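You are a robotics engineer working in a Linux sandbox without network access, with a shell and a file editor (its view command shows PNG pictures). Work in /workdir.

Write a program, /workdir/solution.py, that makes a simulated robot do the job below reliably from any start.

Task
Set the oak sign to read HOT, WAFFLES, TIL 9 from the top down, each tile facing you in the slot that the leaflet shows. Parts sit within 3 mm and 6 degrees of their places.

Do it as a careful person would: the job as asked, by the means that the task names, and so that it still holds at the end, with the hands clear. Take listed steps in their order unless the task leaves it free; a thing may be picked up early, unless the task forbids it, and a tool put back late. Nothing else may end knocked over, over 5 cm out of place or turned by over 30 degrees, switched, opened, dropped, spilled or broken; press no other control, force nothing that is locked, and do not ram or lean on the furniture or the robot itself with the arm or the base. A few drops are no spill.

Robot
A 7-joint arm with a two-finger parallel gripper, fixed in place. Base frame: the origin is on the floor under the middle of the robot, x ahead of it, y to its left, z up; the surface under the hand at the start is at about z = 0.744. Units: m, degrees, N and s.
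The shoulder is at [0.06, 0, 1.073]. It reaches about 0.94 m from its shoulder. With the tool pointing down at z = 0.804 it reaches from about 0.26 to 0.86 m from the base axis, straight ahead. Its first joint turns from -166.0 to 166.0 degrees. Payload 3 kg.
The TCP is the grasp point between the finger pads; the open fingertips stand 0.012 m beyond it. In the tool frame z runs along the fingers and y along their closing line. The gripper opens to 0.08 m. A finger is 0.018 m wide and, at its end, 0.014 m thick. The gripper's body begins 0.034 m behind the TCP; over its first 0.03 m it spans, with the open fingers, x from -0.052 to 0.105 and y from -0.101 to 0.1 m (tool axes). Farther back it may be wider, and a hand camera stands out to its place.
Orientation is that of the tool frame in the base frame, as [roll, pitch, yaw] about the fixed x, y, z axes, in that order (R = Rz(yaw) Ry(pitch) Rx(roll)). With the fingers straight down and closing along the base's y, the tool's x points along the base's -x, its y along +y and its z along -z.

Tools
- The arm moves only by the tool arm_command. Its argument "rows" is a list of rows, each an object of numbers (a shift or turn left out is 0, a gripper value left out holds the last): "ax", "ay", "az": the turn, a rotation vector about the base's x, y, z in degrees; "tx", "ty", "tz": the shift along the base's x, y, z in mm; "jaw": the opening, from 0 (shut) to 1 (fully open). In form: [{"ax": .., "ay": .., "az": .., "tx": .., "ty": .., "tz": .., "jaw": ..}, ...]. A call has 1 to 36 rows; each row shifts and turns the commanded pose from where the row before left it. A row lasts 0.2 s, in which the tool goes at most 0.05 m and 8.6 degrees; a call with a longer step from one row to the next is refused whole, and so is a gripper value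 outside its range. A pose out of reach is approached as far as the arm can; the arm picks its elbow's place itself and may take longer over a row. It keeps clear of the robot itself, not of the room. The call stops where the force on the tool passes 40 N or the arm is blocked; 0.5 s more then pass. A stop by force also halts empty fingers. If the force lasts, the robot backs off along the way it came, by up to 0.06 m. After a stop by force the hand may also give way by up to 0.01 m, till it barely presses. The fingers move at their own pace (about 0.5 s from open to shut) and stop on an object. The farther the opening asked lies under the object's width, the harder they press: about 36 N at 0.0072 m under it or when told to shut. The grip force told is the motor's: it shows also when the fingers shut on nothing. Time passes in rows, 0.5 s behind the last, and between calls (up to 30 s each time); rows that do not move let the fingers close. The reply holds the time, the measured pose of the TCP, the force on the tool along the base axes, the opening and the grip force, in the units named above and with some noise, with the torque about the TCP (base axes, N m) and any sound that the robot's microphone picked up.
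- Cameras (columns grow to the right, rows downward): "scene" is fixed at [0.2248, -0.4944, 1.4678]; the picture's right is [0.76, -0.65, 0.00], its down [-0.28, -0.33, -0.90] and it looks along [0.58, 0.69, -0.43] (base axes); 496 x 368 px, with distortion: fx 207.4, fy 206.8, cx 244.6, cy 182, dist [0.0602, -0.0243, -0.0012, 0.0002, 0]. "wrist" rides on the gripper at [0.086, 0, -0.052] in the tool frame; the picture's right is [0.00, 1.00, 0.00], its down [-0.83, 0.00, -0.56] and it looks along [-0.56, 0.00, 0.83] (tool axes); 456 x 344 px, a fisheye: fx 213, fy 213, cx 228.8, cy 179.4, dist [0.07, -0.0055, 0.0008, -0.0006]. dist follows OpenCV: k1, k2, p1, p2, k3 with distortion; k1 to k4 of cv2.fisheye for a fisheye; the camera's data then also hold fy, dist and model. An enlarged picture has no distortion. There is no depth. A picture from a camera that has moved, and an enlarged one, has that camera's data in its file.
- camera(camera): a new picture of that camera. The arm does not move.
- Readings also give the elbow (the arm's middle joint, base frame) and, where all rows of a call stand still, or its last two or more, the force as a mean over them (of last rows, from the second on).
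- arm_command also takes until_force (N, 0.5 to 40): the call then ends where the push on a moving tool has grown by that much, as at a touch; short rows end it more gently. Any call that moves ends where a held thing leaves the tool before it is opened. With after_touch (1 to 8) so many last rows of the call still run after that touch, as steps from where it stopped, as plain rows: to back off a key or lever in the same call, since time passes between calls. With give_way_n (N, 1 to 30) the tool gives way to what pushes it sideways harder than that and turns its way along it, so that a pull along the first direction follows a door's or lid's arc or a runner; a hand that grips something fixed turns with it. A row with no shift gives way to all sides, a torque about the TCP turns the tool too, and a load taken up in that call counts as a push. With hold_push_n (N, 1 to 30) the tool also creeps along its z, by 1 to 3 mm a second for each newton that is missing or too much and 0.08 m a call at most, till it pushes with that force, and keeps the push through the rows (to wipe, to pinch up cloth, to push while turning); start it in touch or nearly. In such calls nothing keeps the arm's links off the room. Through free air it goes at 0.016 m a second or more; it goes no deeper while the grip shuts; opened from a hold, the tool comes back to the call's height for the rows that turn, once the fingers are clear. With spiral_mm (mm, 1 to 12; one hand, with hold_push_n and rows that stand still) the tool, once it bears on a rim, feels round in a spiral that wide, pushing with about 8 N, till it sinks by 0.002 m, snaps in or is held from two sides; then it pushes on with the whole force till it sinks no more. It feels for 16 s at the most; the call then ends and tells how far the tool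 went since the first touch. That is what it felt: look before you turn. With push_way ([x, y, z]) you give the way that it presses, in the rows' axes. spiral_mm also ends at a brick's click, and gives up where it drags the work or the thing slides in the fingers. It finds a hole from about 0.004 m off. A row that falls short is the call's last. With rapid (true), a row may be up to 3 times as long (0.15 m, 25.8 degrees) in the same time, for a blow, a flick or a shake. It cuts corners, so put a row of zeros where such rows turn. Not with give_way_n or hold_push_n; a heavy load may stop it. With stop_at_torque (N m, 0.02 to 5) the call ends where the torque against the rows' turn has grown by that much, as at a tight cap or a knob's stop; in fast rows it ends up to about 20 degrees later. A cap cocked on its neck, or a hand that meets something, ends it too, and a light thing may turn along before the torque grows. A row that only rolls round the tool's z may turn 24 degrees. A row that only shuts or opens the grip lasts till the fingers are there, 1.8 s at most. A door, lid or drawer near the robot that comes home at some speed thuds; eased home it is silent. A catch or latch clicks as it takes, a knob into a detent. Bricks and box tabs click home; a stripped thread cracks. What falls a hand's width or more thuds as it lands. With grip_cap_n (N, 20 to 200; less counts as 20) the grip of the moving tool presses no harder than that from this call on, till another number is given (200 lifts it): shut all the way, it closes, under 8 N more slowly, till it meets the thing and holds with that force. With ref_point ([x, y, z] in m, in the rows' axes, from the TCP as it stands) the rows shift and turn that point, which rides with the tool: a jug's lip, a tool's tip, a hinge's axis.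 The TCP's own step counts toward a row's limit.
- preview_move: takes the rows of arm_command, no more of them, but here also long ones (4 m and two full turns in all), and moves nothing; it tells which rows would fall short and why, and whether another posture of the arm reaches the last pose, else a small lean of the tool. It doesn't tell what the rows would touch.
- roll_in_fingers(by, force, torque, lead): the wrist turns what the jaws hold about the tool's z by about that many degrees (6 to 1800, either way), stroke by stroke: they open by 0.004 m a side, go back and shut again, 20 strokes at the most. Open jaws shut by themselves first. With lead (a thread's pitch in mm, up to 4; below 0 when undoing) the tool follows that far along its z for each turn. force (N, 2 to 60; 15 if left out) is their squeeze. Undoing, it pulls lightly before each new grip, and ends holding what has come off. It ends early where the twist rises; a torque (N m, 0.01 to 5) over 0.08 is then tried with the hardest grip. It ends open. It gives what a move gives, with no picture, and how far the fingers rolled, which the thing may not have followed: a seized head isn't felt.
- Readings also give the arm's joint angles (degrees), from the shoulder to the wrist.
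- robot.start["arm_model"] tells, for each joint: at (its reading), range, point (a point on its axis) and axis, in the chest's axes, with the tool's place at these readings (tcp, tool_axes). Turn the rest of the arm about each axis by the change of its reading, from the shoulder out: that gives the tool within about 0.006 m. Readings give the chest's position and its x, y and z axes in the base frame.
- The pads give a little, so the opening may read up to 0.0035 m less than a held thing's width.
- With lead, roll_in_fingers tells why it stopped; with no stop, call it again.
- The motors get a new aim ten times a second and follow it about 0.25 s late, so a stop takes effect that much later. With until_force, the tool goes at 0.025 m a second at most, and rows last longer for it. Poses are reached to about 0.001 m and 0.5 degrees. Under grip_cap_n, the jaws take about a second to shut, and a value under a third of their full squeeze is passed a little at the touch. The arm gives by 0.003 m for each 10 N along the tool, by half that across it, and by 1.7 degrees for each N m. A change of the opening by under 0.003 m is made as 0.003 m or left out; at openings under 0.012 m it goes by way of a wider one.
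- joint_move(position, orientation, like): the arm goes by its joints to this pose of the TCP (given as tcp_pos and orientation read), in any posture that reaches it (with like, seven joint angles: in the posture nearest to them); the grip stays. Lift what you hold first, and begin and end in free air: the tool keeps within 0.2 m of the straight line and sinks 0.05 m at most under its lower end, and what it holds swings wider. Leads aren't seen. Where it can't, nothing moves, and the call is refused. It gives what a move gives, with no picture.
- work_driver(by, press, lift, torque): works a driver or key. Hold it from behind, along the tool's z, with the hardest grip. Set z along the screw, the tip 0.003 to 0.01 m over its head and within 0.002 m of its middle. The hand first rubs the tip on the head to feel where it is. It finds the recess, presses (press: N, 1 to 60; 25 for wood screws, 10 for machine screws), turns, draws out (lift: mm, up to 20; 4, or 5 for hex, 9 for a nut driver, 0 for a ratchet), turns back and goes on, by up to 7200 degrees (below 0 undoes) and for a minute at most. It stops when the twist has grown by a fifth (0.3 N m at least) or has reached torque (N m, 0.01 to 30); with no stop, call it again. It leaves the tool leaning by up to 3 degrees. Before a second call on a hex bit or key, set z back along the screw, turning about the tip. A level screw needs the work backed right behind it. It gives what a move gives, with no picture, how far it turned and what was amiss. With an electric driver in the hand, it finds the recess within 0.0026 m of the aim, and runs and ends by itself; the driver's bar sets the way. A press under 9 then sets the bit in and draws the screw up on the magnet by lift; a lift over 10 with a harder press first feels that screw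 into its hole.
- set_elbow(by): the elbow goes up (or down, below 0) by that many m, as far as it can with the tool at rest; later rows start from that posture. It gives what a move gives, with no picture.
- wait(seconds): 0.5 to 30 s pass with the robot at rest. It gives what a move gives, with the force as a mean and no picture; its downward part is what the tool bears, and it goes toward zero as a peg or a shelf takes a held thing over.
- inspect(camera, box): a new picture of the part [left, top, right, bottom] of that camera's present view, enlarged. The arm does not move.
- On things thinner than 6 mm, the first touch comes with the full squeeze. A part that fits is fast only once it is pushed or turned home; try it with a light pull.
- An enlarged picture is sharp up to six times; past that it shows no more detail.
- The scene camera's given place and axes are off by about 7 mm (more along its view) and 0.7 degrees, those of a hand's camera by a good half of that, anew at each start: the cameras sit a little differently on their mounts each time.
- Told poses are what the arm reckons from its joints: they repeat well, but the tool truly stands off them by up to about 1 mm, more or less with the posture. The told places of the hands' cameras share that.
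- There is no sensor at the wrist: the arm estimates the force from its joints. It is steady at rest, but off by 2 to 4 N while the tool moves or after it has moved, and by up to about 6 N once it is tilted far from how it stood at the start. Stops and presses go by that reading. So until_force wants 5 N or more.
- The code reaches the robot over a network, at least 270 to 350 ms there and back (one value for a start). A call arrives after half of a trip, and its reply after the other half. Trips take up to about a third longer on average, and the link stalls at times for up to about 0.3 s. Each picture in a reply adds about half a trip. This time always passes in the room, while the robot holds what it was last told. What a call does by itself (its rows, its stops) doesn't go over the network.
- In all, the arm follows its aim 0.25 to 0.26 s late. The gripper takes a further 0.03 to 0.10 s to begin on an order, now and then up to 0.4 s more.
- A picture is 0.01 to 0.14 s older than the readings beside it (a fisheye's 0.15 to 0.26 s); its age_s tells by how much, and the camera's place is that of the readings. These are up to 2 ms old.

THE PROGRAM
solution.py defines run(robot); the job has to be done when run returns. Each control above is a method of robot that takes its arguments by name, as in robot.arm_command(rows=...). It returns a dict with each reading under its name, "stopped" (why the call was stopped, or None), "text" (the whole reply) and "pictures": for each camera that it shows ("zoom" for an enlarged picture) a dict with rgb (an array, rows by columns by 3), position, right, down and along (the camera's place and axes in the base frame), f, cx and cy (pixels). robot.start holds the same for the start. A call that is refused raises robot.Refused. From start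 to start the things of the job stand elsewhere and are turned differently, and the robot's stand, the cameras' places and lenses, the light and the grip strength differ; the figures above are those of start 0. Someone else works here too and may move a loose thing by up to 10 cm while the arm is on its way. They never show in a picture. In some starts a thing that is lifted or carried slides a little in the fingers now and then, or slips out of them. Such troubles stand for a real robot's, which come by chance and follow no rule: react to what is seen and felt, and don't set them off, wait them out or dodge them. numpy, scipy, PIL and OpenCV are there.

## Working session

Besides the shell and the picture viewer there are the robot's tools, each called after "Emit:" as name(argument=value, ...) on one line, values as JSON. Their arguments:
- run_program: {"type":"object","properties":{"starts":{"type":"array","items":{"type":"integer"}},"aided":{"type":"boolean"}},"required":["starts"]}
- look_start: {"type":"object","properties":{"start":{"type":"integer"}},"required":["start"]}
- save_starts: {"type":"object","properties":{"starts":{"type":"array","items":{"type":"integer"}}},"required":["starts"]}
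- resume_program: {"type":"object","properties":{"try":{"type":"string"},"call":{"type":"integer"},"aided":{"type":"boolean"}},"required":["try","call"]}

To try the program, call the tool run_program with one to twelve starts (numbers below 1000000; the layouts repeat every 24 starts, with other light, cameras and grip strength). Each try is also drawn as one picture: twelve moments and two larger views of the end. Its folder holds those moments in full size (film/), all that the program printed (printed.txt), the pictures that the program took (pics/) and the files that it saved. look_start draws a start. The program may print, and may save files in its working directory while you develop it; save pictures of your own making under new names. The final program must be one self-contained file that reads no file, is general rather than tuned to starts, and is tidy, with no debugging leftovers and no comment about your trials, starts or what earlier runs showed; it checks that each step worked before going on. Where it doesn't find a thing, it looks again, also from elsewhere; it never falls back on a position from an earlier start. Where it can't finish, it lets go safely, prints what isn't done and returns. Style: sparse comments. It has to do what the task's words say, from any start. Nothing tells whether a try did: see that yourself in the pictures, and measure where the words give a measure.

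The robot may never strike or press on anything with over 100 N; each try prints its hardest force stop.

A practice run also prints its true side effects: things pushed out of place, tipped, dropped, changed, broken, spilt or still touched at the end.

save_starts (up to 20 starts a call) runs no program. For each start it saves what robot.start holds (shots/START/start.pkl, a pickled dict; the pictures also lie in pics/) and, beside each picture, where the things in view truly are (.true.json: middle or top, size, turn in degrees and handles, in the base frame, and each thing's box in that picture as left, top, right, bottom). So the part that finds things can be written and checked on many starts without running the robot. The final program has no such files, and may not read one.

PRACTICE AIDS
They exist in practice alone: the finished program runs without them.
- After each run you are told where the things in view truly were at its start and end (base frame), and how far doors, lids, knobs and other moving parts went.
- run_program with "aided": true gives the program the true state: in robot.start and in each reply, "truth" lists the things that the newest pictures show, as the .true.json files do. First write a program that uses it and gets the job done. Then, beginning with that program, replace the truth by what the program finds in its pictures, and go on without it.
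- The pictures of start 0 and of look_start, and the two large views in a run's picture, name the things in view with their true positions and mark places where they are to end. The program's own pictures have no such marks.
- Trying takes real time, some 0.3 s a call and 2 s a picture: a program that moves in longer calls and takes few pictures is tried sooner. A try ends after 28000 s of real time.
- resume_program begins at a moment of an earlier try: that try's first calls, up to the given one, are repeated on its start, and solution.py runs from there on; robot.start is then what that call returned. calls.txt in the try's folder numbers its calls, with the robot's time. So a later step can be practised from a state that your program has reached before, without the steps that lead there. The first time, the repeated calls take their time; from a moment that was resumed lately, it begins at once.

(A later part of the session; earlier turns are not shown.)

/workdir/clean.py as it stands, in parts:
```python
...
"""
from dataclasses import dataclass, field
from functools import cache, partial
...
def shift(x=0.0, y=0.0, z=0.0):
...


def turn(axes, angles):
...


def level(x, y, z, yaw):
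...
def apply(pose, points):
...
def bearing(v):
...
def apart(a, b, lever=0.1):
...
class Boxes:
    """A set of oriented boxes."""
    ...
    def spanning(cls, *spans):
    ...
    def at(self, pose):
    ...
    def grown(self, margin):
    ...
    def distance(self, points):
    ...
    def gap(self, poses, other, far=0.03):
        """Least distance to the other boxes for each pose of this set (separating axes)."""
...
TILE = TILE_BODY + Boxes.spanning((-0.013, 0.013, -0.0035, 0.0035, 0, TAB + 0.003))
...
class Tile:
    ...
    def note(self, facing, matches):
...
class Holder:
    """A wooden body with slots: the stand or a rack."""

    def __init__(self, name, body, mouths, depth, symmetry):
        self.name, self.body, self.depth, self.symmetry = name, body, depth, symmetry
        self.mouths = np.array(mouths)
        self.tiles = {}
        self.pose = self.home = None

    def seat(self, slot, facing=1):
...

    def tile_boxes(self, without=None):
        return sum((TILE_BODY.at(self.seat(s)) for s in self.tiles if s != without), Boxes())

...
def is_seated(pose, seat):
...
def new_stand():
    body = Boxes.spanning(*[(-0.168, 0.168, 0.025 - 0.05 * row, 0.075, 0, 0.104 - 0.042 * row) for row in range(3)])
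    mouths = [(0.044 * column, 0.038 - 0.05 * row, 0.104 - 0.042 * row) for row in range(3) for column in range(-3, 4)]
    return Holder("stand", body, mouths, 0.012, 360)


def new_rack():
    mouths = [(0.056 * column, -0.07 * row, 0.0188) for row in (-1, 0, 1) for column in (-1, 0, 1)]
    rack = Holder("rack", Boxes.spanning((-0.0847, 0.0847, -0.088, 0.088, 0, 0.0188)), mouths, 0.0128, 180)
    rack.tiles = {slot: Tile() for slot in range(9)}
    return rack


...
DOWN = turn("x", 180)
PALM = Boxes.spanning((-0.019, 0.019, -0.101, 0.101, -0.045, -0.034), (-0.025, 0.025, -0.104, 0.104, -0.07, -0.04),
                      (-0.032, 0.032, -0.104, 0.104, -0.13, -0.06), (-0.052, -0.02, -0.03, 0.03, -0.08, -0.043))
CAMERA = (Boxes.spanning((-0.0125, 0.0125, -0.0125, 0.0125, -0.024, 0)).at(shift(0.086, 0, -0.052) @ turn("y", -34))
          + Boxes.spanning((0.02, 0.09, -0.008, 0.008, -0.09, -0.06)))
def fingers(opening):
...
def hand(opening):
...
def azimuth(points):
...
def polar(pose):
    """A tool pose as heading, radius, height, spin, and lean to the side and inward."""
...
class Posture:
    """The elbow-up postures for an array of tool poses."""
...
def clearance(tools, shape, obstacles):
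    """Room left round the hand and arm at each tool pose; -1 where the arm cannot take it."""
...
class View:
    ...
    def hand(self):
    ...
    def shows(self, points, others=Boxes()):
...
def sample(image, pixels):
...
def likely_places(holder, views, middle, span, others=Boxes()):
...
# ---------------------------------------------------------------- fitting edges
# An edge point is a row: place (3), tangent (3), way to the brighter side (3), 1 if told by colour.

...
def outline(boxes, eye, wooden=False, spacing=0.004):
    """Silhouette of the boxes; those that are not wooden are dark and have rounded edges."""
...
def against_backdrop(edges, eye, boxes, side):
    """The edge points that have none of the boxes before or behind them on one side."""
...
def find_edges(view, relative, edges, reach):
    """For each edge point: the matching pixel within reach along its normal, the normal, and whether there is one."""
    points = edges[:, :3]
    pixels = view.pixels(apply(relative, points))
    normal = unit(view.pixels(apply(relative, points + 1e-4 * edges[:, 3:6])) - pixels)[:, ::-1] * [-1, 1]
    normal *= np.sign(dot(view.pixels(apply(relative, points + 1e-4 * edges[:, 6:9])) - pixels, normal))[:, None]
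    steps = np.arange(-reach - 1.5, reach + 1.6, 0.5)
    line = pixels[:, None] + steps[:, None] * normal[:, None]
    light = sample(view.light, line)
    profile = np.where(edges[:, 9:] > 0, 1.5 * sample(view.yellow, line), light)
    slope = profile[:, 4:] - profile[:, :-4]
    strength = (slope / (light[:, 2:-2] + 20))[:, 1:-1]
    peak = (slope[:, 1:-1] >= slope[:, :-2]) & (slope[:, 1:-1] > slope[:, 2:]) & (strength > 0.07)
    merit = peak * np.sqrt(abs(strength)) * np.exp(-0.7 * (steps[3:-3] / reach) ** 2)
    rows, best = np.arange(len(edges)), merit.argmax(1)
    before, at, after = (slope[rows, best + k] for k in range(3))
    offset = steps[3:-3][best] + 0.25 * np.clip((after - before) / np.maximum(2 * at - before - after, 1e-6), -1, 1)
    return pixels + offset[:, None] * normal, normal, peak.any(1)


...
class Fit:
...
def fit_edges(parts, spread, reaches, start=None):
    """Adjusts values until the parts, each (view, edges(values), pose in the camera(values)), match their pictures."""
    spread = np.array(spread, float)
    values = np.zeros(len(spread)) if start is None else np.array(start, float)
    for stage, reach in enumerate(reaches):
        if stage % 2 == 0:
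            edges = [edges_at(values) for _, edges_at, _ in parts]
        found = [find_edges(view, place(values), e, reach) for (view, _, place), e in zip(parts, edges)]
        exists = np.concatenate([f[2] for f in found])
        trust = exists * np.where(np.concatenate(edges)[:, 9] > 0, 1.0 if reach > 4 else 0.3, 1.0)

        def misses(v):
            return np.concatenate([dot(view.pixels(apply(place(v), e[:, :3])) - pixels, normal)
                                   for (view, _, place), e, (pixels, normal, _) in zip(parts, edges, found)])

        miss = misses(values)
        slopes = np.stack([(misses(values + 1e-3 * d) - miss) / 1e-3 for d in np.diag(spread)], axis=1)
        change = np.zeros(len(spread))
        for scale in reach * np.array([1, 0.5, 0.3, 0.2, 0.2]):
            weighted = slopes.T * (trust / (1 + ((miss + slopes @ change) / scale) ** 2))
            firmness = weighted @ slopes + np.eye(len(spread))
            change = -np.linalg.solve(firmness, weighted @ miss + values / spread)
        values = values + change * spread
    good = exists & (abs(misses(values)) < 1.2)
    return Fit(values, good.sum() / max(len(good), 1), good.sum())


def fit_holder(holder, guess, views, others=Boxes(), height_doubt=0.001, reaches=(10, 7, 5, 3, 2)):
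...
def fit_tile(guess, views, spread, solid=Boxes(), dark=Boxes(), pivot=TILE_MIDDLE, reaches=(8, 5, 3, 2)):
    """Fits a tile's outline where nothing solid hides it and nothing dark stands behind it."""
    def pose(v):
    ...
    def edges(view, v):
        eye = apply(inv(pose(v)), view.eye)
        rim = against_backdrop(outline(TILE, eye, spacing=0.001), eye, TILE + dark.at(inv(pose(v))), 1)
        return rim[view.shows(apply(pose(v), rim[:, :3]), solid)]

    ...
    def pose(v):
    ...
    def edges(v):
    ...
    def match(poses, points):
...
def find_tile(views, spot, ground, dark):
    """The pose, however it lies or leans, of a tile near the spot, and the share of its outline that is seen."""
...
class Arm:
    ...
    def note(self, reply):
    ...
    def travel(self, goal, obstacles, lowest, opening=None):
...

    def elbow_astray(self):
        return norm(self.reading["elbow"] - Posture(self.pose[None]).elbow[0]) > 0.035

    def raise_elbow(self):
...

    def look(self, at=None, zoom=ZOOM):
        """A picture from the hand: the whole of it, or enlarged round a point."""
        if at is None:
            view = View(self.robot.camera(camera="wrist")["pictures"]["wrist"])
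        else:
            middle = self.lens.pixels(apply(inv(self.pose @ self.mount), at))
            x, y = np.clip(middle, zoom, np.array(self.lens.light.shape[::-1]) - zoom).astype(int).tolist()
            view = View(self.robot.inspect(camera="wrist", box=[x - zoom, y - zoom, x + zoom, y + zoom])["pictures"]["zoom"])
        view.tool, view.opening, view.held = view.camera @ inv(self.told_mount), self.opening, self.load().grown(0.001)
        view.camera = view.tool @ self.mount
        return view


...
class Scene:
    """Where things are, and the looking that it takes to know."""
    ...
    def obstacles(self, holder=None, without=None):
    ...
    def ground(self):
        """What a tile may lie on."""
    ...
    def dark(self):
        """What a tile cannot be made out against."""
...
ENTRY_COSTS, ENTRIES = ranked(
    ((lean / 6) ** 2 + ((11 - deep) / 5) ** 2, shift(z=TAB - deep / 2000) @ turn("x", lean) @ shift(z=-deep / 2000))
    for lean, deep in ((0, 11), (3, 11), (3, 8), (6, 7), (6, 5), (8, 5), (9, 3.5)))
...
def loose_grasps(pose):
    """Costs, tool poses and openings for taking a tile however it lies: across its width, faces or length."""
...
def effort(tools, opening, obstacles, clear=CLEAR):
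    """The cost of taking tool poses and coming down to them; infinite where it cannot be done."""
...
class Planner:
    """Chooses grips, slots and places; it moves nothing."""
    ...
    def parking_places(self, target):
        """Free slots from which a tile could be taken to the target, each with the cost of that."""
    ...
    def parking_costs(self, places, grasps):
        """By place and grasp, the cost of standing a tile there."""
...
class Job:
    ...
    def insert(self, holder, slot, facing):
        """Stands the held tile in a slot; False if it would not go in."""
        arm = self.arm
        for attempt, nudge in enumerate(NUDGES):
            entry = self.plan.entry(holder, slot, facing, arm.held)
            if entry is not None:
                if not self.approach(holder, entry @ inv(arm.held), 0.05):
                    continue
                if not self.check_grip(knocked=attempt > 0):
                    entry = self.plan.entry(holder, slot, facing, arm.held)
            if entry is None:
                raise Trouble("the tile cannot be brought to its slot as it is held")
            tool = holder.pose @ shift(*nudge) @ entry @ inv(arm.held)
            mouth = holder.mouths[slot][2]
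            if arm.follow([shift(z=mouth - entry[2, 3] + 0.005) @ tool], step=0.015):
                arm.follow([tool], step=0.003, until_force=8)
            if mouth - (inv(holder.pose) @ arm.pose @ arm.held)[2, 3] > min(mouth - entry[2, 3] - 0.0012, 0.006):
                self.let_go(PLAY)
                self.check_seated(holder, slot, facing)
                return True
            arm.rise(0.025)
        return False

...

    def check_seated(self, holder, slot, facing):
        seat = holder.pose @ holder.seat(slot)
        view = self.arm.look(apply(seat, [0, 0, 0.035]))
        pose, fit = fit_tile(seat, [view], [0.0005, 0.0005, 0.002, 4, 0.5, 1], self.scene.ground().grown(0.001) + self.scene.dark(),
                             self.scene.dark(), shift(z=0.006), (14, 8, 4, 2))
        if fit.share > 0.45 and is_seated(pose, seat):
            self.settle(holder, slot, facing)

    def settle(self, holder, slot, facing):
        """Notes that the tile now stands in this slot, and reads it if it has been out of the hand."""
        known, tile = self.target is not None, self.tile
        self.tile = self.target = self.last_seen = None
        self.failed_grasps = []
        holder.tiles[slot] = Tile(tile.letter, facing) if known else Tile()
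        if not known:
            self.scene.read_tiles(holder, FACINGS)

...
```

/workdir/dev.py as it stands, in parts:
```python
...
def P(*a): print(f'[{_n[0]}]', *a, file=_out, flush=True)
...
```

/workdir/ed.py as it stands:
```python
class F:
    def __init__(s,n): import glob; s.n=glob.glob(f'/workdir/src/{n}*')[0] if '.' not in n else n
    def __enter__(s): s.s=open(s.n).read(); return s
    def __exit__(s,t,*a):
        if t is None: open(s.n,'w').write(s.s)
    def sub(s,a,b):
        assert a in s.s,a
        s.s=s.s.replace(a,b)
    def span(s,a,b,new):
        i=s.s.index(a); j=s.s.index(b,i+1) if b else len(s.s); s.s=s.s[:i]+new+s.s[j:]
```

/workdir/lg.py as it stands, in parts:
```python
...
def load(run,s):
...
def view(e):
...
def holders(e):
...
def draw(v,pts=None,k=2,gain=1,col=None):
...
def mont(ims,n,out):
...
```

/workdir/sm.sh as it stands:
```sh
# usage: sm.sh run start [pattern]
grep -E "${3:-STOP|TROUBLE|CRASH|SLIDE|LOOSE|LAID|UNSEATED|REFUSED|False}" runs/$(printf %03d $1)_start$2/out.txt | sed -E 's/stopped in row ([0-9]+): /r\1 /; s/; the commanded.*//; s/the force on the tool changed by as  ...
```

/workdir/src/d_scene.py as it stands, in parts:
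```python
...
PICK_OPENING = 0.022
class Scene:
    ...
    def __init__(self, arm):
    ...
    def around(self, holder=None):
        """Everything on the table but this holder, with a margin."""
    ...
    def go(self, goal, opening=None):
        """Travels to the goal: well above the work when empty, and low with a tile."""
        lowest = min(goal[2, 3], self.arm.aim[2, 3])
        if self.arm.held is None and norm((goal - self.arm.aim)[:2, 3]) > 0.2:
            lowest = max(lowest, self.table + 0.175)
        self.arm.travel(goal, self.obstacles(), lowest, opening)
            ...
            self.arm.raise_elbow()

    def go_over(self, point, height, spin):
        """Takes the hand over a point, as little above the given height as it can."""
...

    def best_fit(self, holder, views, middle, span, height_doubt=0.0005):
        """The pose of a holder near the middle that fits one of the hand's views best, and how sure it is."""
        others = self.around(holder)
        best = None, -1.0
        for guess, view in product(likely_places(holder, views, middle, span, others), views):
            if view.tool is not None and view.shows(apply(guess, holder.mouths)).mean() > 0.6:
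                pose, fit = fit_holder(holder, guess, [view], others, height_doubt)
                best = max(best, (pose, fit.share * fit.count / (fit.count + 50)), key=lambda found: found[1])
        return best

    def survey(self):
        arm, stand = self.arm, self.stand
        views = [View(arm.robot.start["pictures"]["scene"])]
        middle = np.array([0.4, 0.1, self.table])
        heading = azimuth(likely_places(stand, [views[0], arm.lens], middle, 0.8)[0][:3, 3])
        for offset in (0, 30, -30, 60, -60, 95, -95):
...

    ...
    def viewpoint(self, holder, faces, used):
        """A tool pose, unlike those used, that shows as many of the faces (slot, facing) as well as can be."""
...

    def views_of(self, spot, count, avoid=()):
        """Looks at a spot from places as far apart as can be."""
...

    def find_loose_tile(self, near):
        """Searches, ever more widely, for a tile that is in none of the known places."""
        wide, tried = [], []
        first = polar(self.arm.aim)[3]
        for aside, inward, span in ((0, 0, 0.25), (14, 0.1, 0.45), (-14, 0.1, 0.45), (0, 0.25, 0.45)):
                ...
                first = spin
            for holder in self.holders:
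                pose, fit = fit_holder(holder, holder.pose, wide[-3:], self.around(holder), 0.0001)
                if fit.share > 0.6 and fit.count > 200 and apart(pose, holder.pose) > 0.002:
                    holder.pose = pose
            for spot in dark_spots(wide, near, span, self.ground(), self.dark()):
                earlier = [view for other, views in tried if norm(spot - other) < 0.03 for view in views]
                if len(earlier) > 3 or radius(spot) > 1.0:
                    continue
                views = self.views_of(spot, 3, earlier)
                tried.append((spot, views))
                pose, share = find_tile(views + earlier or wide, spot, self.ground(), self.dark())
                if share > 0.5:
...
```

```bash
cd /workdir && for s in 4 12 46; do grep -B1 UNSEATED runs/016_start$s/out.txt | grep check_s; done; cat >> lg.py <<'E'
def scene(e):
    sc=Scene(None); H=holders(e); sc.stand=H[0]; sc.racks=H[1:]; sc.leaflet=e[4]['leaflet']; sc.table=e[4]['table']; return sc
E
cat > t7.py <<'E'
from lg import *
ims=[]
for s,c,slot in ((4,44,3),(4,198,13),(12,107,11),(46,152,9),(46,191,13),(46,321,16)):
    e=load(16,s)[c]; v=view(e); sc=scene(e); seat=sc.stand.pose@sc.stand.seat(slot); eye=apply(inv(seat),v.eye)
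    rim=against_backdrop(outline(TILE,eye,spacing=.001),eye,TILE+sc.dark().at(inv(seat)),1); rim=rim[v.shows(apply(seat,rim[:,:3]),sc.ground().grown(.001)+sc.dark())]
    ims.append(draw(v,apply(seat,rim[:,:3]),1.1,1.4))
mont(ims,3,'o1.png')
E
python t7.py
```

```text
[44]   check_seated [-0.4 -0.7  8.9] [-1.2 -0.2 -0.5] 0.83 n=159
[198]   check_seated [-0.1 -0.4  1.3] [-2.4  0.1 -3.4] 0.28 n=54
[107]   check_seated [0.2 1.8 5.1] [ 2.6  0.2 -0.5] 0.54 n=100
[152]   check_seated [-0.3 -1.   3.7] [ 0.5 -0.2  3. ] 0.48 n=86
[191]   check_seated [-0.4 -0.4  6.4] [-0.3 -0.3  0.5] 0.90 n=167
[321]   check_seated [ 0.   0.1 -0.3] [ 0.4  0.  -0.8] 0.28 n=16
```

View /workdir/pics/o1.png

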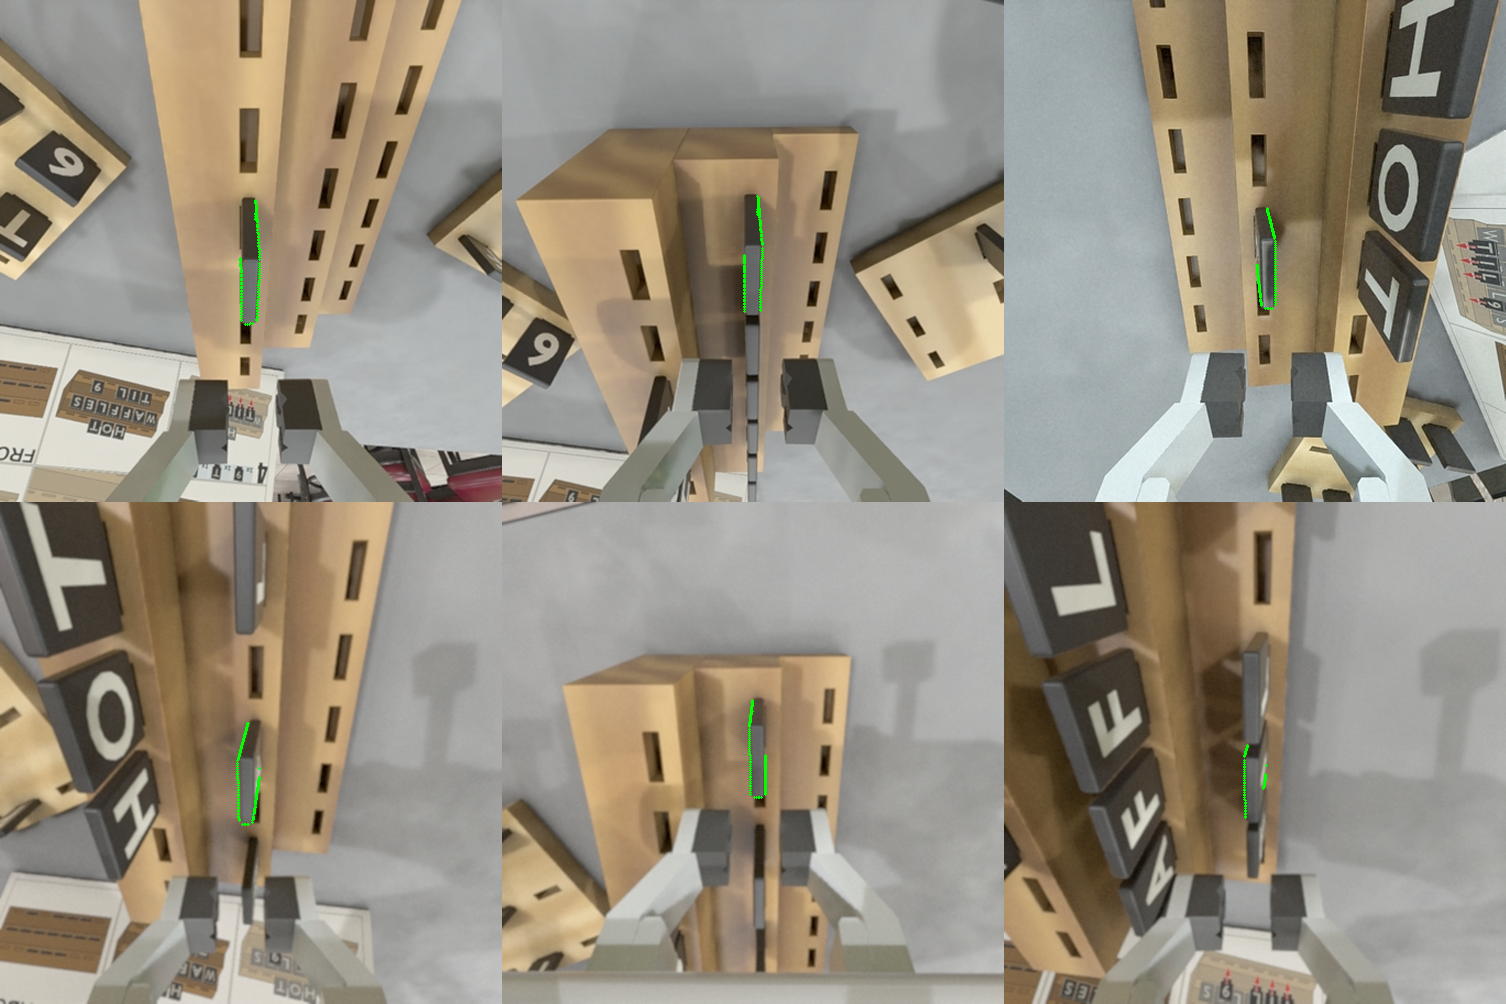

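```bash
cd /workdir && grep -E "^\[(13[4-9]|14[0-6]|26[1-9]|27[0-6])\] +(mv|joint|set_el|REF)" runs/016_start12/out.txt | sed -E 's/ +/ /g; s/F \[[^]]*\]//' | cut -c1-170; grep -c joint_move runs/016*/out.txt | tr '\n' ' '; python - <<'E'
from lg import *
L=load(16,46)
for c in (34,35,387,388): print(c,L[c][3]['grasp_force'],L[c][3]['wrist_torque'])
L=load(16,12)
for c in (141,143,144,272,274):
    r=L[c][3]
    if 'tcp_pos' in r: print(c,polar(shift(*r['tcp_pos'])@turn('xyz',r['orientation'])),r['elbow'])
print(L[274][3]['text'][:400])
E
```

```text
[134] mv move<rise<let_go 4 t=305.8 err [-0.4 -0.1 0.3] [-0.1 0.1 0.1]  w 0.0585 J [ -5 22 -19 134 73 49 36] 
[135] mv move<travel<go 15 t=309.8 err [-0.2 -0. -0.3] [ 0.2 0.1 -0. ]  w 0.0585 J [ 1 -7 -16 131 -2 56 62] 
[137] mv move<travel<go 21 t=315.4 err [-0.1 -0.1 -0.7] [ 0.2 0.1 -0.2]  w 0.0585 J [ 7 -7 -21 131 -3 56 -58] 
[139] mv move<travel<go 21 t=321.1 err [ 0.1 -0. -0.6] [ 0.1 -0. -0. ]  w 0.0585 J [ 13 -7 -27 131 -4 56 -177] 
[141] mv move<travel<go 1 t=323.0 err [ 0. -0. -0.5] [ 0.1 -0. -0.1]  w 0.0585 J [ 13 -7 -27 131 -4 56 -177] 
[142] mv move<travel<go 12 t=326.3 err [-0.2 0.1 0.1] [0.2 0.1 0. ]  w 0.0801 J [ 11 17 -31 138 19 28 -149] 
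[144] mv move<travel<go 29 t=332.9 err [0.8 1. 0.7] [-0.3 -0.1 11.2]  w 0.0801 J [ 42 31 -60 136 47 37 1] STOP stopped in row 26: the arm was blocked; the commanded pose 
[145] mv move<travel<go 10 t=335.9 err [-0.5 -0.4 0.3] [-0.2 -0.1 0.2]  w 0.0801 J [ 84 32 -105 129 34 64 34] 
[146] joint_move raise_elbow<go<go_over 0 t=340.1 err [-0.1 -0.5 0.5] [-0.3 0.1 0.1]  w 0.0801 J [-10 -7 -4 131 -1 56 60] 
[261] mv move<rise<let_go 4 t=631.1 err [-0.4 -0.5 0.2] [-0.1 0.1 -0.1]  w 0.0777 J [ -24 20 2 142 -38 4 -135] 
[262] mv move<travel<go 11 t=634.3 err [-0.2 0.2 0. ] [ 0.1 -0.3 0.1]  w 0.0777 J [ -36 -4 18 128 2 56 -182] 
[264] mv move<travel<go 21 t=639.9 err [ 0.3 -0.1 0.1] [-0.1 0.2 -0.1]  w 0.0777 J [-37 -4 20 128 1 56 -61] 
[266] mv move<travel<go 21 t=645.5 err [ 0.1 -0.2 0.2] [-0.1 -0.1 0. ]  w 0.0777 J [-39 -4 21 128 2 56 59] 
[268] mv move<travel<go 10 t=649.4 err [0.4 0.2 0.1] [ 0. 0. -0.1]  w 0.0777 J [-41 18 16 135 -10 29 97] 
[270] mv move<travel<go 17 t=654.3 err [-0.2 0.2 0.4] [-0.1 -0.1 0. ]  w 0.0777 J [-59 20 33 134 -22 30 16] 
[272] mv move<travel<go 23 t=660.3 err [ 0.1 -0.6 0.3] [-0.2 -0.2 0. ]  w 0.0777 J [ -82 31 55 132 -44 37 -105] 
[274] mv move<travel<go 31 t=669.8 err [ 1.6 -0.3 34.2] [ 0.4 -0.3 0. ]  w 0.0707 J [-149 -19 139 143 39 11 -14] STOP stopped in row 31: the force on the tool passed its 
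[275] mv move<travel<go 14 t=673.8 err [ 0.2 0.1 -0.2] [0.5 0.1 0.1]  w 0.0707 J [-100 -20 78 127 23 60 43] 
[276] joint_move raise_elbow<go<go_over 0 t=676.8 err [ 0.1 -0.3 -0. ] [ 0.4 -0. 0.1]  w 0.0707 J [-34 -4 16 128 2 56 58] 
runs/016_start0/out.txt:11 runs/016_start12/out.txt:18 runs/016_start16/out.txt:6 runs/016_start18/out.txt:14 runs/016_start2/out.txt:9 runs/016_start23/out.txt:26 runs/016_start3/out.txt:5 runs/016_start30/out.txt:6 runs/016_start4/out.txt:9 runs/016_start46/out.txt:17 34 21.1 [0.27, 0.04, 0.3]
35 20.4 [0.68, -0.21, -0.04]
387 21.2 [0.1, -0.32, 0.07]
388 20.9 [0.25, -0.07, -0.07]
141 [-14.27   0.5    1.04  -0.13   0.1   -0.  ] [0.101, -0.029, 1.3959]
144 [ -21.81    0.49    0.85 -213.89   -0.17   -0.25] [0.255, 0.0801, 1.3221]
272 [-24.3    0.51   0.84 -44.9   -0.14  -0.28] [0.1552, -0.191, 1.3208]
274 [ -16.99    0.51    0.86 -193.04   -2.93  -14.82] [0.2249, 0.036, 1.3519]
time_s: 669.8
tcp_pos: [0.5459, -0.1485, 0.8592]
orientation: [179.5, 15.1, 149.9]
ft_force: [0.1, -0.7, 0.0]
wrist_torque: [0.11, 0.16, -0.01]
width: 0.0707
grasp_force: 0.0
joint angles: [-149.1, -18.7, 139.2, 142.9, 38.8, 10.8, -14.3]
elbow: [0.2249, 0.036, 1.3519]
joints allow a turn about the tool's z of: [150.0, -210.0]
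the forearm leant on something, up to 26 N
chest position: [0.0, -0.0001
```

```bash
cd /workdir && cat > t7.py <<'E'
from lg import *
import re,sys
R=[]
for d in sorted(glob.glob(f'runs/{sys.argv[1]}_*')):
    prev=None
    for l in open(d+'/out.txt'):
        m=re.match(r'\[(\d+)\] +(\w+) (\S+) (\d+) t=.* J \[([^\]]*)\]',l)
        if m:
            J=np.array(m[5].split(),float)
            if prev is not None and m[2]=='mv': R.append((d[9:],int(m[1]),m[3],int(m[4]),prev,J))
            elif m[2]=='set_elbow': print(d[9:],m[1],prev,J)
            prev=J
A=np.array([(r[3],(r[4][5]+r[5][5])/2,(r[4][1]+r[5][1])/2,abs(r[4][2]),abs(r[5][2])) for r in R])
for lo,hi in ((0,25),(25,35),(35,45),(45,55),(55,70),(70,120)):
    k=(A[:,1]>=lo)&(A[:,1]<hi)&(A[:,0]>3); print(lo,hi,k.sum(),'drift/row',np.percentile((A[k,4]-A[k,3])/A[k,0],[10,50,90,100]),'J3',np.percentile(A[k,4],[50,90,100]))
for r in R:
    if abs(r[5][2])>45 and abs(r[4][2])<=45: print(*r)
E
python t7.py 016 | cut -c1-200; grep -h "leant" runs/01*/out.txt | head -3; python - <<'E'
from lg import *
import collections,re
C=collections.Counter()
for s in (0,2,3,4,12,16,18,30,46,23):
    for e in load(16,s).values():
        for l in e[3]['text'].split('\n'):
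            k=re.sub(r'-?[\d.]+','#',l)[:70]
            if not re.match('time_s|tcp_|orient|ft_|wrist_|width|grasp|joint|elbow|chest',k): C[k]+=1
for k,v in C.most_common(30): print(v,k)
print(load(16,12)[274][3].keys())
E
```

```text
0 25 47 drift/row [-0.52  0.    0.58  2.71] J3 [  8.  23. 139.]
25 35 173 drift/row [-0.26  0.    0.78  1.5 ] J3 [10.  26.8 60. ]
35 45 369 drift/row [-0.35  0.    0.67  1.75] J3 [ 9. 31. 78.]
45 55 461 drift/row [-0.36  0.    0.83  4.5 ] J3 [ 10.  35. 105.]
55 70 475 drift/row [-0.41  0.    0.75  2.08] J3 [10.  34.6 61. ]
70 120 115 drift/row [-0.58  0.    0.63  1.  ] J3 [ 9. 29. 41.]
start0 51 move<rise<let_go 4 [ -30.   42.   42.   97.  -34.   54. -127.] [ -31.   37.   46.   96.  -30.   60. -129.]
start0 125 move<rise<let_go 4 [ -35.   53.   42.   86.  -35.   53. -138.] [ -37.   49.   46.   86.  -33.   58. -138.]
start0 134 move<travel<go 36 [-21.  43.  -2.  89.   2.  48.  74.] [ -45.   39.   51.  107.  -32.   48. -130.]
start0 150 move<travel<go 36 [-31.  35.   5. 106.   7.  42.  67.] [ -41.   24.   47.  119.  -32.   42. -119.]
start12 144 move<travel<go 29 [  11.   17.  -31.  138.   19.   28. -149.] [ 42.  31. -60. 136.  47.  37.   1.]
start12 156 move<travel<go 14 [ 26.  22. -45. 138.  31.  30.  23.] [ 35.  24. -50. 126.  28.  42.  70.]
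start12 272 move<travel<go 23 [-59.  20.  33. 134. -22.  30.  16.] [ -82.   31.   55.  132.  -44.   37. -105.]
start23 148 move<rise<insert 4 [ -46.   30.   44.  116.  -32.   38. -165.] [ -48.   28.   47.  116.  -30.   41. -167.]
start23 267 move<travel<go 30 [-21.  25.  16. 110.  -9.  46.  51.] [ -38.   34.   48.  109.  -32.   51. -115.]
start23 492 move<travel<go 29 [   7.   36.  -23.  105.   19.   43. -192.] [ 23.  57. -50.  86.  48.  60. -24.]
start23 511 move<travel<go 23 [-26.  35.  26.  96. -18.  53. -34.] [ -50.   34.   50.  110.  -33.   51. -159.]
start23 522 move<travel<go 25 [ -32.  -44.    6.  164.    5.   60. -139.] [-49. -57.  58. 148.  46.  77.  22.]
start46 75 move<travel<go 9 [ -48.   40.   43.   97.  -31.   56. -112.] [ -48.   43.   52.   97.  -38.   59. -147.]
start46 90 move<travel<go 36 [ -2.  36.   9. 108.  -9.  37.  92.] [ -40.   44.   46.   85.  -33.   65. -145.]
start46 122 move<travel<go 36 [11. 46.  6. 89. -6. 46. 99.] [ -56.   25.   49.  121.  -27.   45. -151.]
start46 129 move<travel<go 6 [ -53.   30.   45.  121.  -33.   42. -150.] [ -55.   28.   47.  121.  -31.   43. -152.]
start46 135 move<rise<let_go 4 [ -50.   34.   41.  121.  -37.   38. -148.] [ -55.   27.   48.  121.  -29.   44. -152.]
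start46 145 move<travel<go 9 [ -54.   40.   42.  100.  -27.   50. -119.] [ -55.   44.   51.  101.  -34.   52. -155.]
start46 282 move<travel<go 9 [ -54.   50.   44.   86.  -32.   58. -122.] [ -54.   56.   50.   89.  -41.   57. -158.]
start46 297 move<travel<go 36 [  2.  45.  11.  90. -11.  46.  97.] [ -64.   32.   53.  112.  -25.   50. -160.]
start46 304 move<rise<let_go 4 [ -56.   44.   42.  112.  -36.   39. -158.] [ -60.   38.   47.  113.  -30.   44. -161.]
start46 314 move<travel<go 9 [ -55.   40.   41.  101.  -26.   50. -122.] [ -57.   46.   47.  102.  -35.   49. -159.]
start46 320 move<rise<let_go 4 [ -55.   52.   44.  100.  -39.   46. -158.] [ -58.   46.   48.  102.  -35.   50. -159.]
914 # times; it has an f, cx and cy of its own
869 mean force: [#, #, #]
678 stops so far: #, the hardest at # N
196 taken
94 stops so far: #
37 stopped in row #: the force on the tool passed its limit at # N (the r
24 stopped in row #: the force on the tool changed by as much as was aske
3 stopped in row #: the held thing left the tool; the commanded pose is 
2 the forearm leant on something, up to # N
1 stopped in row #: the arm was blocked; the commanded pose is now the m
dict_keys(['stopped', 'text', 'time_s', 'tcp_pos', 'orientation', 'ft_force', 'wrist_torque', 'width', 'grasp_force', 'joint angles', 'elbow', "joints allow a turn about the tool's z of", 'the forearm leant on something, up to 26 N', 'chest position', 'chest axes', 'stops so far', 'stopped in row 31', 'truth', 'pictures'])
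```

```bash
cd /workdir && cat > t7.py <<'E'
from lg import *
e=load(16,12)[158]; sc=scene(e); pl=Planner(sc)
pose=level(.5404,-.1202,sc.table+.0035,bearing(np.array([-.47,-.88]))+90)@turn('x',90)@shift(z=-.0295)
ob=sc.ground()+sc.dark(); places=pl.parking_places(None); print(len(places))
for costs,tools,op,true in loose_grasps(pose):
    if not true or op<.03: continue
    c=costs+effort(tools,op,ob+TILE.at(pose),clear=.0008); P=Posture(tools)
    pk=np.isfinite(pl.parking_costs(places,inv(pose)@tools)).sum(0)
    for k,t in enumerate(tools):
        g=inv(pose)@t
        if g[2,2]<-.55 and op>.045: print(round(op*1e3),g[:3,3]*1e3,g[:3,2],'cam up',t[2,0]>0,c[k],P.possible[k],'gap',round(1e3*(PALM+CAMERA).gap(t[None],ob)[0],1),round(1e3*fingers(op).gap(t[None],ob)[0],1),'park',pk[k])
E
python t7.py
```

```text
18
50 [ 0.  8. 35.] [-0.  -0.8 -0.6] cam up True inf True gap 10.4 -3.5 park 0
50 [ 0.  8. 22.] [-0.  -0.8 -0.6] cam up True inf True gap 7.3 -3.5 park 0
50 [ 0.  8. 46.] [-0.  -0.8 -0.6] cam up True inf True gap 13.1 -3.5 park 0
50 [ 0. 13. 35.] [-0.  -0.8 -0.6] cam up True 2.0375510204081633 True gap 10.4 1.5 park 0
50 [ 0.    7.77 35.  ] [ 0.   -0.68 -0.73] cam up True inf True gap 2.6 -3.5 park 0
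50 [ 0. 13. 22.] [-0.  -0.8 -0.6] cam up True 2.317551020408163 True gap 7.3 1.5 park 0
50 [ 0. 13. 46.] [-0.  -0.8 -0.6] cam up True 2.477551020408163 True gap 13.1 1.5 park 0
50 [ 0.    7.77 22.  ] [ 0.   -0.68 -0.73] cam up True inf True gap 2.6 -3.5 park 0
50 [ 0.    7.77 46.  ] [ 0.   -0.68 -0.73] cam up True inf True gap 2.6 -3.5 park 0
50 [ 0.   12.77 35.  ] [ 0.   -0.68 -0.73] cam up True 2.7232653061224488 True gap 7.6 1.5 park 0
50 [ 0.   12.77 22.  ] [ 0.   -0.68 -0.73] cam up True 3.0032653061224486 True gap 7.6 1.5 park 0
50 [ 0.   12.77 46.  ] [ 0.   -0.68 -0.73] cam up True 3.1632653061224483 True gap 7.6 1.5 park 0
50 [ 0.  8. 35.] [-0.  -0.8 -0.6] cam up False inf True gap -10.5 -3.5 park 0
50 [ 0.  8. 22.] [-0.  -0.8 -0.6] cam up False inf True gap -10.5 -3.5 park 0
50 [ 0.  8. 46.] [-0.  -0.8 -0.6] cam up False inf True gap -10.5 -3.5 park 0
50 [ 0. 13. 35.] [-0.  -0.8 -0.6] cam up False inf True gap -5.5 1.5 park 0
50 [ 0.    7.77 35.  ] [ 0.   -0.68 -0.73] cam up False inf True gap -28.5 -3.5 park 0
50 [ 0. 13. 22.] [-0.  -0.8 -0.6] cam up False inf True gap -5.5 1.5 park 0
50 [ 0. 13. 46.] [-0.  -0.8 -0.6] cam up False inf True gap -5.5 1.5 park 0
50 [ 0.    7.77 22.  ] [ 0.   -0.68 -0.73] cam up False inf True gap -28.5 -3.5 park 0
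50 [ 0.    7.77 46.  ] [ 0.   -0.68 -0.73] cam up False inf True gap -28.5 -3.5 park 0
50 [ 0.   12.77 35.  ] [ 0.   -0.68 -0.73] cam up False inf True gap -23.5 1.5 park 0
50 [ 0.   12.77 22.  ] [ 0.   -0.68 -0.73] cam up False inf True gap -23.5 1.5 park 0
50 [ 0.   12.77 46.  ] [ 0.   -0.68 -0.73] cam up False inf True gap -23.5 1.5 park 0
```

```bash
cd /workdir && cat > t7.py <<'E'
from lg import *
e=load(16,12)[158]; sc=scene(e); pl=Planner(sc)
places=pl.parking_places(None)
g=shift(0,.0128,.046)@turn('x',-43)@turn('z',90)@DOWN; print(g)
for (h,s,f) in places:
    t=(h.pose@h.seat(s,f)@ENTRIES[0]@g)[None]; P=Posture(t); ob=sc.obstacles(h,s).grown(.002)
    print(h.name,s,f,polar(t[0]),P.possible,P.stretch,P.roll,[round(1e3*b.gap(t,ob)[0]) for b in (PALM,CAMERA,fingers(.048))],round(1e3*(ob.distance(P.balls).min(-1)-P.radii).min()))
E
python t7.py
```

```text
[[ 0.    1.    0.    0.  ]
 [ 0.73 -0.   -0.68  0.01]
 [-0.68  0.   -0.73  0.05]
 [ 0.    0.    0.    1.  ]]
stand 0 1 [ -16.46    0.63    0.88 -177.51    1.87  -42.96] [False] [0.44] [38.7] [14, 30, 17] -20
stand 0 -1 [-16.36   0.65   0.88   2.39  -1.79  42.96] [False] [0.73] [-137.18] [29, 30, 17] 69
stand 1 1 [ -12.45    0.63    0.88 -181.52   -1.14  -42.98] [False] [0.44] [48.85] [12, 30, -7] -21
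stand 1 -1 [-12.51   0.65   0.88  -1.46   1.1   42.99] [False] [0.73] [-133.67] [29, 30, -7] 64
stand 5 1 [   3.08    0.66    0.88 -197.05  -12.61  -41.11] [False] [0.47] [88.79] [12, -4, -7] -52
stand 5 -1 [  2.45   0.68   0.88 -16.42  12.15  41.25] [False] [0.75] [-120.05] [29, 30, -7] 50
stand 6 1 [   6.67    0.67    0.88 -200.64  -15.16  -40.24] [False] [0.48] [97.56] [29, 16, 17] -52
stand 6 -1 [  5.93   0.7    0.88 -19.9   14.63  40.43] [False] [0.76] [-116.88] [29, 30, 17] 48
rack 4 1 [ -31.27    0.73    0.79 -122.51   36.26  -23.11] [ True] [0.61] [-72.2] [3, 7, -3] 47
rack 4 -1 [ -29.6     0.74    0.79 -304.18  -35.57   24.16] [False] [0.76] [179.92] [3, 7, -3] 46
rack 6 1 [ -29.23    0.81    0.79 -124.55   35.42  -24.39] [ True] [0.68] [-57.21] [3, -6, -3] 44
rack 6 -1 [ -27.76    0.83    0.79 -306.02  -34.78   25.28] [False] [0.84] [-179.72] [29, 18, -3] 63
rack 0 1 [  16.79    0.69    0.79 -144.44   25.    -34.98] [False] [0.54] [-37.68] [-35, 8, -3] -20
rack 0 -1 [ 17.98   0.71   0.79  34.36 -24.27  35.5 ] [False] [0.77] [-163.6] [3, -6, -3] 15
rack 3 1 [  19.9     0.75    0.79 -147.55   23.07  -36.29] [False] [0.59] [-32.21] [3, 18, -3] 21
rack 3 -1 [ 20.92   0.77   0.79  31.43 -22.42  36.69] [False] [0.83] [-161.75] [3, 7, -3] 29
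rack 8 1 [  29.89    0.76    0.79 -157.55   16.42  -39.74] [False] [0.59] [-12.09] [3, -6, -3] -2
rack 8 -1 [ 30.61   0.78   0.79  21.73 -15.92  39.94] [False] [0.85] [-153.81] [29, 18, -3] 33
```

```bash
cd /workdir && sh sm.sh 16 23 "STOP.*limit" | awk '{print $3,$4}' | sort | uniq -c; grep -E "^\[(3[3-9]|4[0-9]|5[0-9]|6[0-6])\]" runs/016_start23/out.txt | grep -v "   mv" | cut -c1-150;  sh sm.sh 16 23 "STOP.*limit" | head -3; grep -E "^\[5(7[5-9]|8[0-9])\]" runs/016_start23/out.txt | sed -E 's/ +/ /g' | cut -c1-150
```

```text
      1 insert<put_away<step 11
      1 insert<put_away<step 2
     15 insert<put_away<step 3
      3 insert<put_away<step 4
     12 move<travel<go 6
      1 move<travel<go 8
[36] best_fit stand (717.1,-15.8,744.5,3.6) 0.71 0.7s
[36] find_again AGAIN stand (717.1,-15.8,744.5,3.6) home (816.8,-24.8,745.0,4.7) 0.7s
[36] read_tiles  0.0s
[36] slide SLIDE stand grip [-130.   50.   96.] goal (732.8,-12.8,745.0,4.7) got (717.1,-15.8,744.5,3.6) 0.8s
[39]    joint_move raise_elbow<go<approach 0 t=109.6 err [-0.4  0.  -0.7] [0.1 0.1 0.4] F [-1.4, 1.0, -0.8] w 0.0221 J [-14  31 -12 106   9  44  63] 
[40]   fit rack 0.98 n=361 d=0.5 (644.7,-267.6,745.0,86.3)
[44] pick H rack 4 side 1 tilt 0 tip [  0. -20.] 0.2s
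[47]   fit stand 0.82 n=247 d=0.8 (716.9,-16.5,745.0,3.6)
[48] fit_slip [-0.3  0.   1.7] [-0.   0.3  0. ] 1.00 n=20 0.0s
[53]   check_seated [-0.2  0.2 -0.1] [ 0.4 -0.2  0.2] 0.94 n=187
[53] insert stand 2 1 -> True  0.2s
[55]    joint_move raise_elbow<go<approach 0 t=142.1 err [-0.   0.6  0.2] [0.3 0.2 0.1] F [-2.1, 0.3, 0.3] w 0.0221 J [ 11  28   6 110  -4  42 -59] 
[56]   fit rack 0.97 n=352 d=0.7 (659.7,179.4,744.9,78.2)
[60] pick T rack 4 side -1 tilt 0 tip [  0. -20.] 0.2s
[62]   fit stand 0.97 n=293 d=0.7 (717.1,-16.0,745.1,3.8)
[63] fit_slip [0.4 0.  0.2] [-0.  -0.4 -0. ] 1.00 n=20 0.0s
[147] mv insert<put_away<step 3 t=321.4 err [ 3.3 -0.4 37.2] [ 0.2 -4.5 0.1] F [-3.3, 0.8, 5.9] w 0.007 J [ -46 30 44 116 -32 38 -165] STOP r3 the force on the tool passed its limit at 43 N 
[225] mv move<travel<go 8 t=503.4 err [-1.5 -0.5 3.9] [ 0.1 0.3 -0.2] F [-0.4, 0.0, 2.2] w 0.0062 J [ -29 42 31 88 -17 58 -178] STOP r8 the force on the tool passed its limit at 70 N 
[229] mv insert<put_away<step 3 t=507.9 err [ 3.5 -1.6 39.6] [-0.1 -0.3 0.3] F [-1.2, 0.1, -0.2] w 0.0062 J [ -28 42 31 87 -17 57 -178] STOP r3 the force on the tool passed its limit at 52 N 
[575] fit_slip [-1.1 0. 1.9] [0. 1.2 0. ] 0.91 n=10 0.0s
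[576] mv insert<put_away<step 3 t=1224.7 err [ 2.4 -1.8 41.9] [-0.7 1. -0.1] F [-1.5, -0.5, 3.3] w 0.0065 J [-10 20 4 122 7 22 -23] STOP stopped in ro
[577] mv move<rise<insert 4 t=1226.3 err [-0.1 0.2 -0.8] [ 0.1 -0.2 0.1] F [-1.2, -0.7, -1.7] w 0.0065 J [-10 18 4 122 7 25 -22] 
[578] mv move<travel<go 6 t=1228.4 err [ 1.2 -0. 7.9] [-0.1 -0.1 0. ] F [-2.5, 0.3, 16.7] w 0.0065 J [-11 20 5 123 8 20 -24] 
[579] fit stand 0.89 n=338 d=0.4 (764.7,-33.8,744.9,10.1)
[580] fit_slip [-0.2 0. 0.4] [0. 0.3 0. ] 1.00 n=10 0.0s
[581] mv insert<put_away<step 3 t=1230.8 err [ 1.5 -1.2 42.5] [-0.3 0.1 -0.1] F [-3.0, -0.2, 5.2] w 0.0065 J [-10 20 5 123 8 20 -23] STOP stopped in r
[582] mv move<rise<insert 4 t=1232.4 err [ 0.1 0. -1.2] [-0. 0.1 0. ] F [-0.1, -0.5, -1.2] w 0.0065 J [-10 17 4 123 8 23 -23] 
[583] mv move<travel<go 6 t=1234.5 err [ 1.3 -0.7 8.1] [-0.1 -0.1 -0.1] F [-2.4, -0.5, 17.5] w 0.0065 J [-11 20 5 123 9 20 -24] 
[584] fit stand 0.90 n=340 d=0.1 (764.6,-33.7,745.0,10.1)
[585] fit_slip [-1.7 0. -0.3] [ 0. 1.9 -0. ] 1.00 n=11 0.0s
[586] mv insert<put_away<step 3 t=1236.9 err [ 4.1 0.2 42.1] [-0.7 1.2 -0. ] F [-1.8, 0.3, 5.6] w 0.0065 J [-11 20 5 124 9 19 -24] STOP stopped in row
[587] mv move<rise<insert 4 t=1238.5 err [-0.2 0. -1.5] [0.1 0.1 0. ] F [-0.6, -0.9, -2.4] w 0.0065 J [-11 17 5 124 8 22 -24] 
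[588] mv move<travel<go 6 t=1240.6 err [ 1.2 -0.8 8.1] [-0.3 -0.1 -0. ] F [-3.6, 0.1, 15.9] w 0.0065 J [-11 20 6 125 10 17 -26] 
[589] fit stand 0.89 n=338 d=0.1 (764.6,-33.6,744.9,10.1)
```

```bash
cd /workdir && python - <<'E'
from ed import F
with F('a') as f:
    f.sub('''    def tile_boxes(self, without=None):''','''    def look_alikes(self, pose):
        """The poses one slot to either side of this one."""
        ways = self.mouths[1:] - self.mouths[0]
        ways = [next((way for way in ways if np.flatnonzero(way).tolist() == [axis]), None) for axis in (0, 1)]
        return [pose @ shift(*side * way) for way in ways if way is not None for side in (-1, 1)]

    def tile_boxes(self, without=None):''')
    f.span('''        ways = self.mouths[1:] - self.mouths[0]''','''    def tile_boxes''','''        return [pose @ shift(*np.multiply(side, pitch)) for pitch in self.pitches for side in (-1, 1)]

''')
    f.sub('''    def __init__(self, name, body, mouths, depth, symmetry):
        self.name, self.body, self.depth, self.symmetry = name, body, depth, symmetry
''','''    def __init__(self, name, body, mouths, pitches, depth, symmetry):
        self.name, self.body, self.pitches, self.depth, self.symmetry = name, body, pitches, depth, symmetry
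''')
    f.sub('Holder("stand", body, mouths, 0.012, 360)','Holder("stand", body, mouths, [(0.044, 0)], 0.012, 360)')
    f.sub('''    rack = Holder("rack", Boxes.spanning((-0.0847, 0.0847, -0.088, 0.088, 0, 0.0188)), mouths, 0.0128, 180)''','''    body = Boxes.spanning((-0.0847, 0.0847, -0.088, 0.088, 0, 0.0188))
    rack = Holder("rack", body, mouths, [(0.056, 0), (0, 0.07)], 0.0128, 180)''')
with F('b') as f:
    f.sub("way to the brighter side (3), 1 if told by colour.","way to the brighter side (3), and how it is told:\n# 0 by light, 1 by colour, 0.5 by both.")
    f.sub("    profile = np.where(edges[:, 9:] > 0, 1.5 * sample(view.yellow, line), light)","    profile = (edges[:, 9:] < 1) * light + (edges[:, 9:] > 0) * 1.5 * sample(view.yellow, line)")
    f.sub("np.concatenate(edges)[:, 9] > 0","np.concatenate(edges)[:, 9] == 1")
    f.sub("        return rim[view.shows(apply(pose(v), rim[:, :3]), solid)]","        rim[:, 9] = 0.5\n        return rim[view.shows(apply(pose(v), rim[:, :3]), solid)]")
with F('c') as f:
    f.span("    def elbow_astray(self):","    def look(",'''    def raise_elbow(self, in_free_air):
        """Brings the elbow back over the arm if it has drifted to one side."""
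        joints = np.array(self.reading["joint angles"])
        if abs(joints[2]) < 35 and norm(self.reading["elbow"] - Posture(self.pose[None]).elbow[0]) < 0.05:
            return
        like = [float(azimuth(self.pose[:3, 3])), *(joints * [0, 1, 0, 1, 0, 1, 1])[1:].tolist()]
        by_joints = partial(self.robot.joint_move, position=self.reading["tcp_pos"],
                            orientation=self.reading["orientation"], like=like)
        for way in [by_joints] * in_free_air + [partial(self.robot.set_elbow, by=0.1)]:
            with suppress(self.robot.Refused):
                self.note(way())
                break
        self.aim = self.pose

''')
with F('a') as f: f.sub("from dataclasses","from contextlib import suppress\nfrom dataclasses")
with F('d') as f:
    f.span("        lowest = min(goal[2, 3], self.arm.aim[2, 3])","    def go_over",'''        arm, empty = self.arm, self.arm.held is None
        lowest = min(goal[2, 3], arm.aim[2, 3])
        if empty and apart(goal, arm.aim) > 0.2:
            lowest = max(lowest, self.table + 0.175)
        arm.travel(goal, self.obstacles(), lowest, opening)
        arm.raise_elbow(empty and bool(clearance(goal, hand(arm.opening), self.obstacles())[0] > 0.025))

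''')
    f.span("        others = self.around(holder)\n        best = None, -1.0","    def survey",'''        others = self.around(holder)

        def best_of(guesses):
            fits = [fit_holder(holder, guess, [view], others, height_doubt) for guess, view in product(guesses, views)
                    if view.tool is not None and view.shows(apply(guess, holder.mouths)).mean() > 0.6]
            return max(((fit.share * fit.count / (fit.count + 50), pose) for pose, fit in fits),
                       key=lambda found: found[0], default=(-1.0, guesses[0]))

        _, pose = best_of(likely_places(holder, views, middle, span, others) + [holder.pose] * (holder.pose is not None))
        sure, pose = best_of([pose, *holder.look_alikes(pose)])
        return pose, sure

''')
    f.sub("    def views_of(self",'''    def stands_in(self, holder, slot, views):
        """Whether the views show a tile that stands all the way down in this slot."""
        seat = holder.pose @ holder.seat(slot)
        dark = sum((other.tile_boxes(slot if other is holder else None).at(other.pose) for other in self.holders), Boxes())
        pose, fit = fit_tile(seat, views, [0.0005, 0.0003, 0.003, 0.7, 3, 1], self.ground().grown(0.001) + dark,
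                             dark, shift(z=0.006), (12, 7, 4, 2))
        return fit.share > 0.55 and is_seated(pose, seat)

    def shows_seated(self, holder, slot, facing):
        """Looks at the face of a tile, if need be twice, to see that it stands in its slot."""
        used = []
        for _ in range(2):
            goal = self.viewpoint(holder, [(slot, facing)], used)
            if goal is not None:
                self.go(goal, PICK_OPENING)
                used.append(goal)
            view = self.arm.look(apply(holder.pose, holder.mouths[slot] + [0, 0, 0.023]), zoom=90)
            if self.stands_in(holder, slot, [view]):
                return True
        return False

    def views_of(self''')
    f.span("                pose, share = find_tile(",None,'''                for holder in self.holders:
                    for slot, mouth in enumerate(apply(holder.pose, holder.mouths)):
                        if slot not in holder.tiles and norm((mouth - spot)[:2]) < 0.04 and self.stands_in(holder, slot, views):
                            return holder.pose @ holder.seat(slot)
                pose, share = find_tile(views + earlier, spot, self.ground(), self.dark())
                if share > 0.7:
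                    return pose
                if share > most:
                    likeliest, most = pose, share
        return likeliest
''')
    f.sub("        wide, tried = [], []\n","        wide, tried, likeliest, most = [], [], None, 0.55\n")
    f.sub("views = self.views_of(spot, 3, earlier)","views = self.views_of(spot, 3, earlier) or wide[-3:]")
with F('f') as f:
    f.span("    def check_seated(","    def settle(","")
    f.sub("                self.check_seated(holder, slot, facing)\n","                if self.scene.shows_seated(holder, slot, facing):\n                    self.settle(holder, slot, facing)\n")
    f.sub("@ tool], step=0.015):","@ tool], step=0.015, until_force=10):")
E
grep -n "def go\b" -A3 src/d_scene.py | head -5
```

```text
48:    def go(self, goal, opening=None):
49-        """Travels to the goal: well above the work when empty, and low with a tile."""
50-        arm, empty = self.arm, self.arm.held is None
51-        lowest = min(goal[2, 3], arm.aim[2, 3])
```

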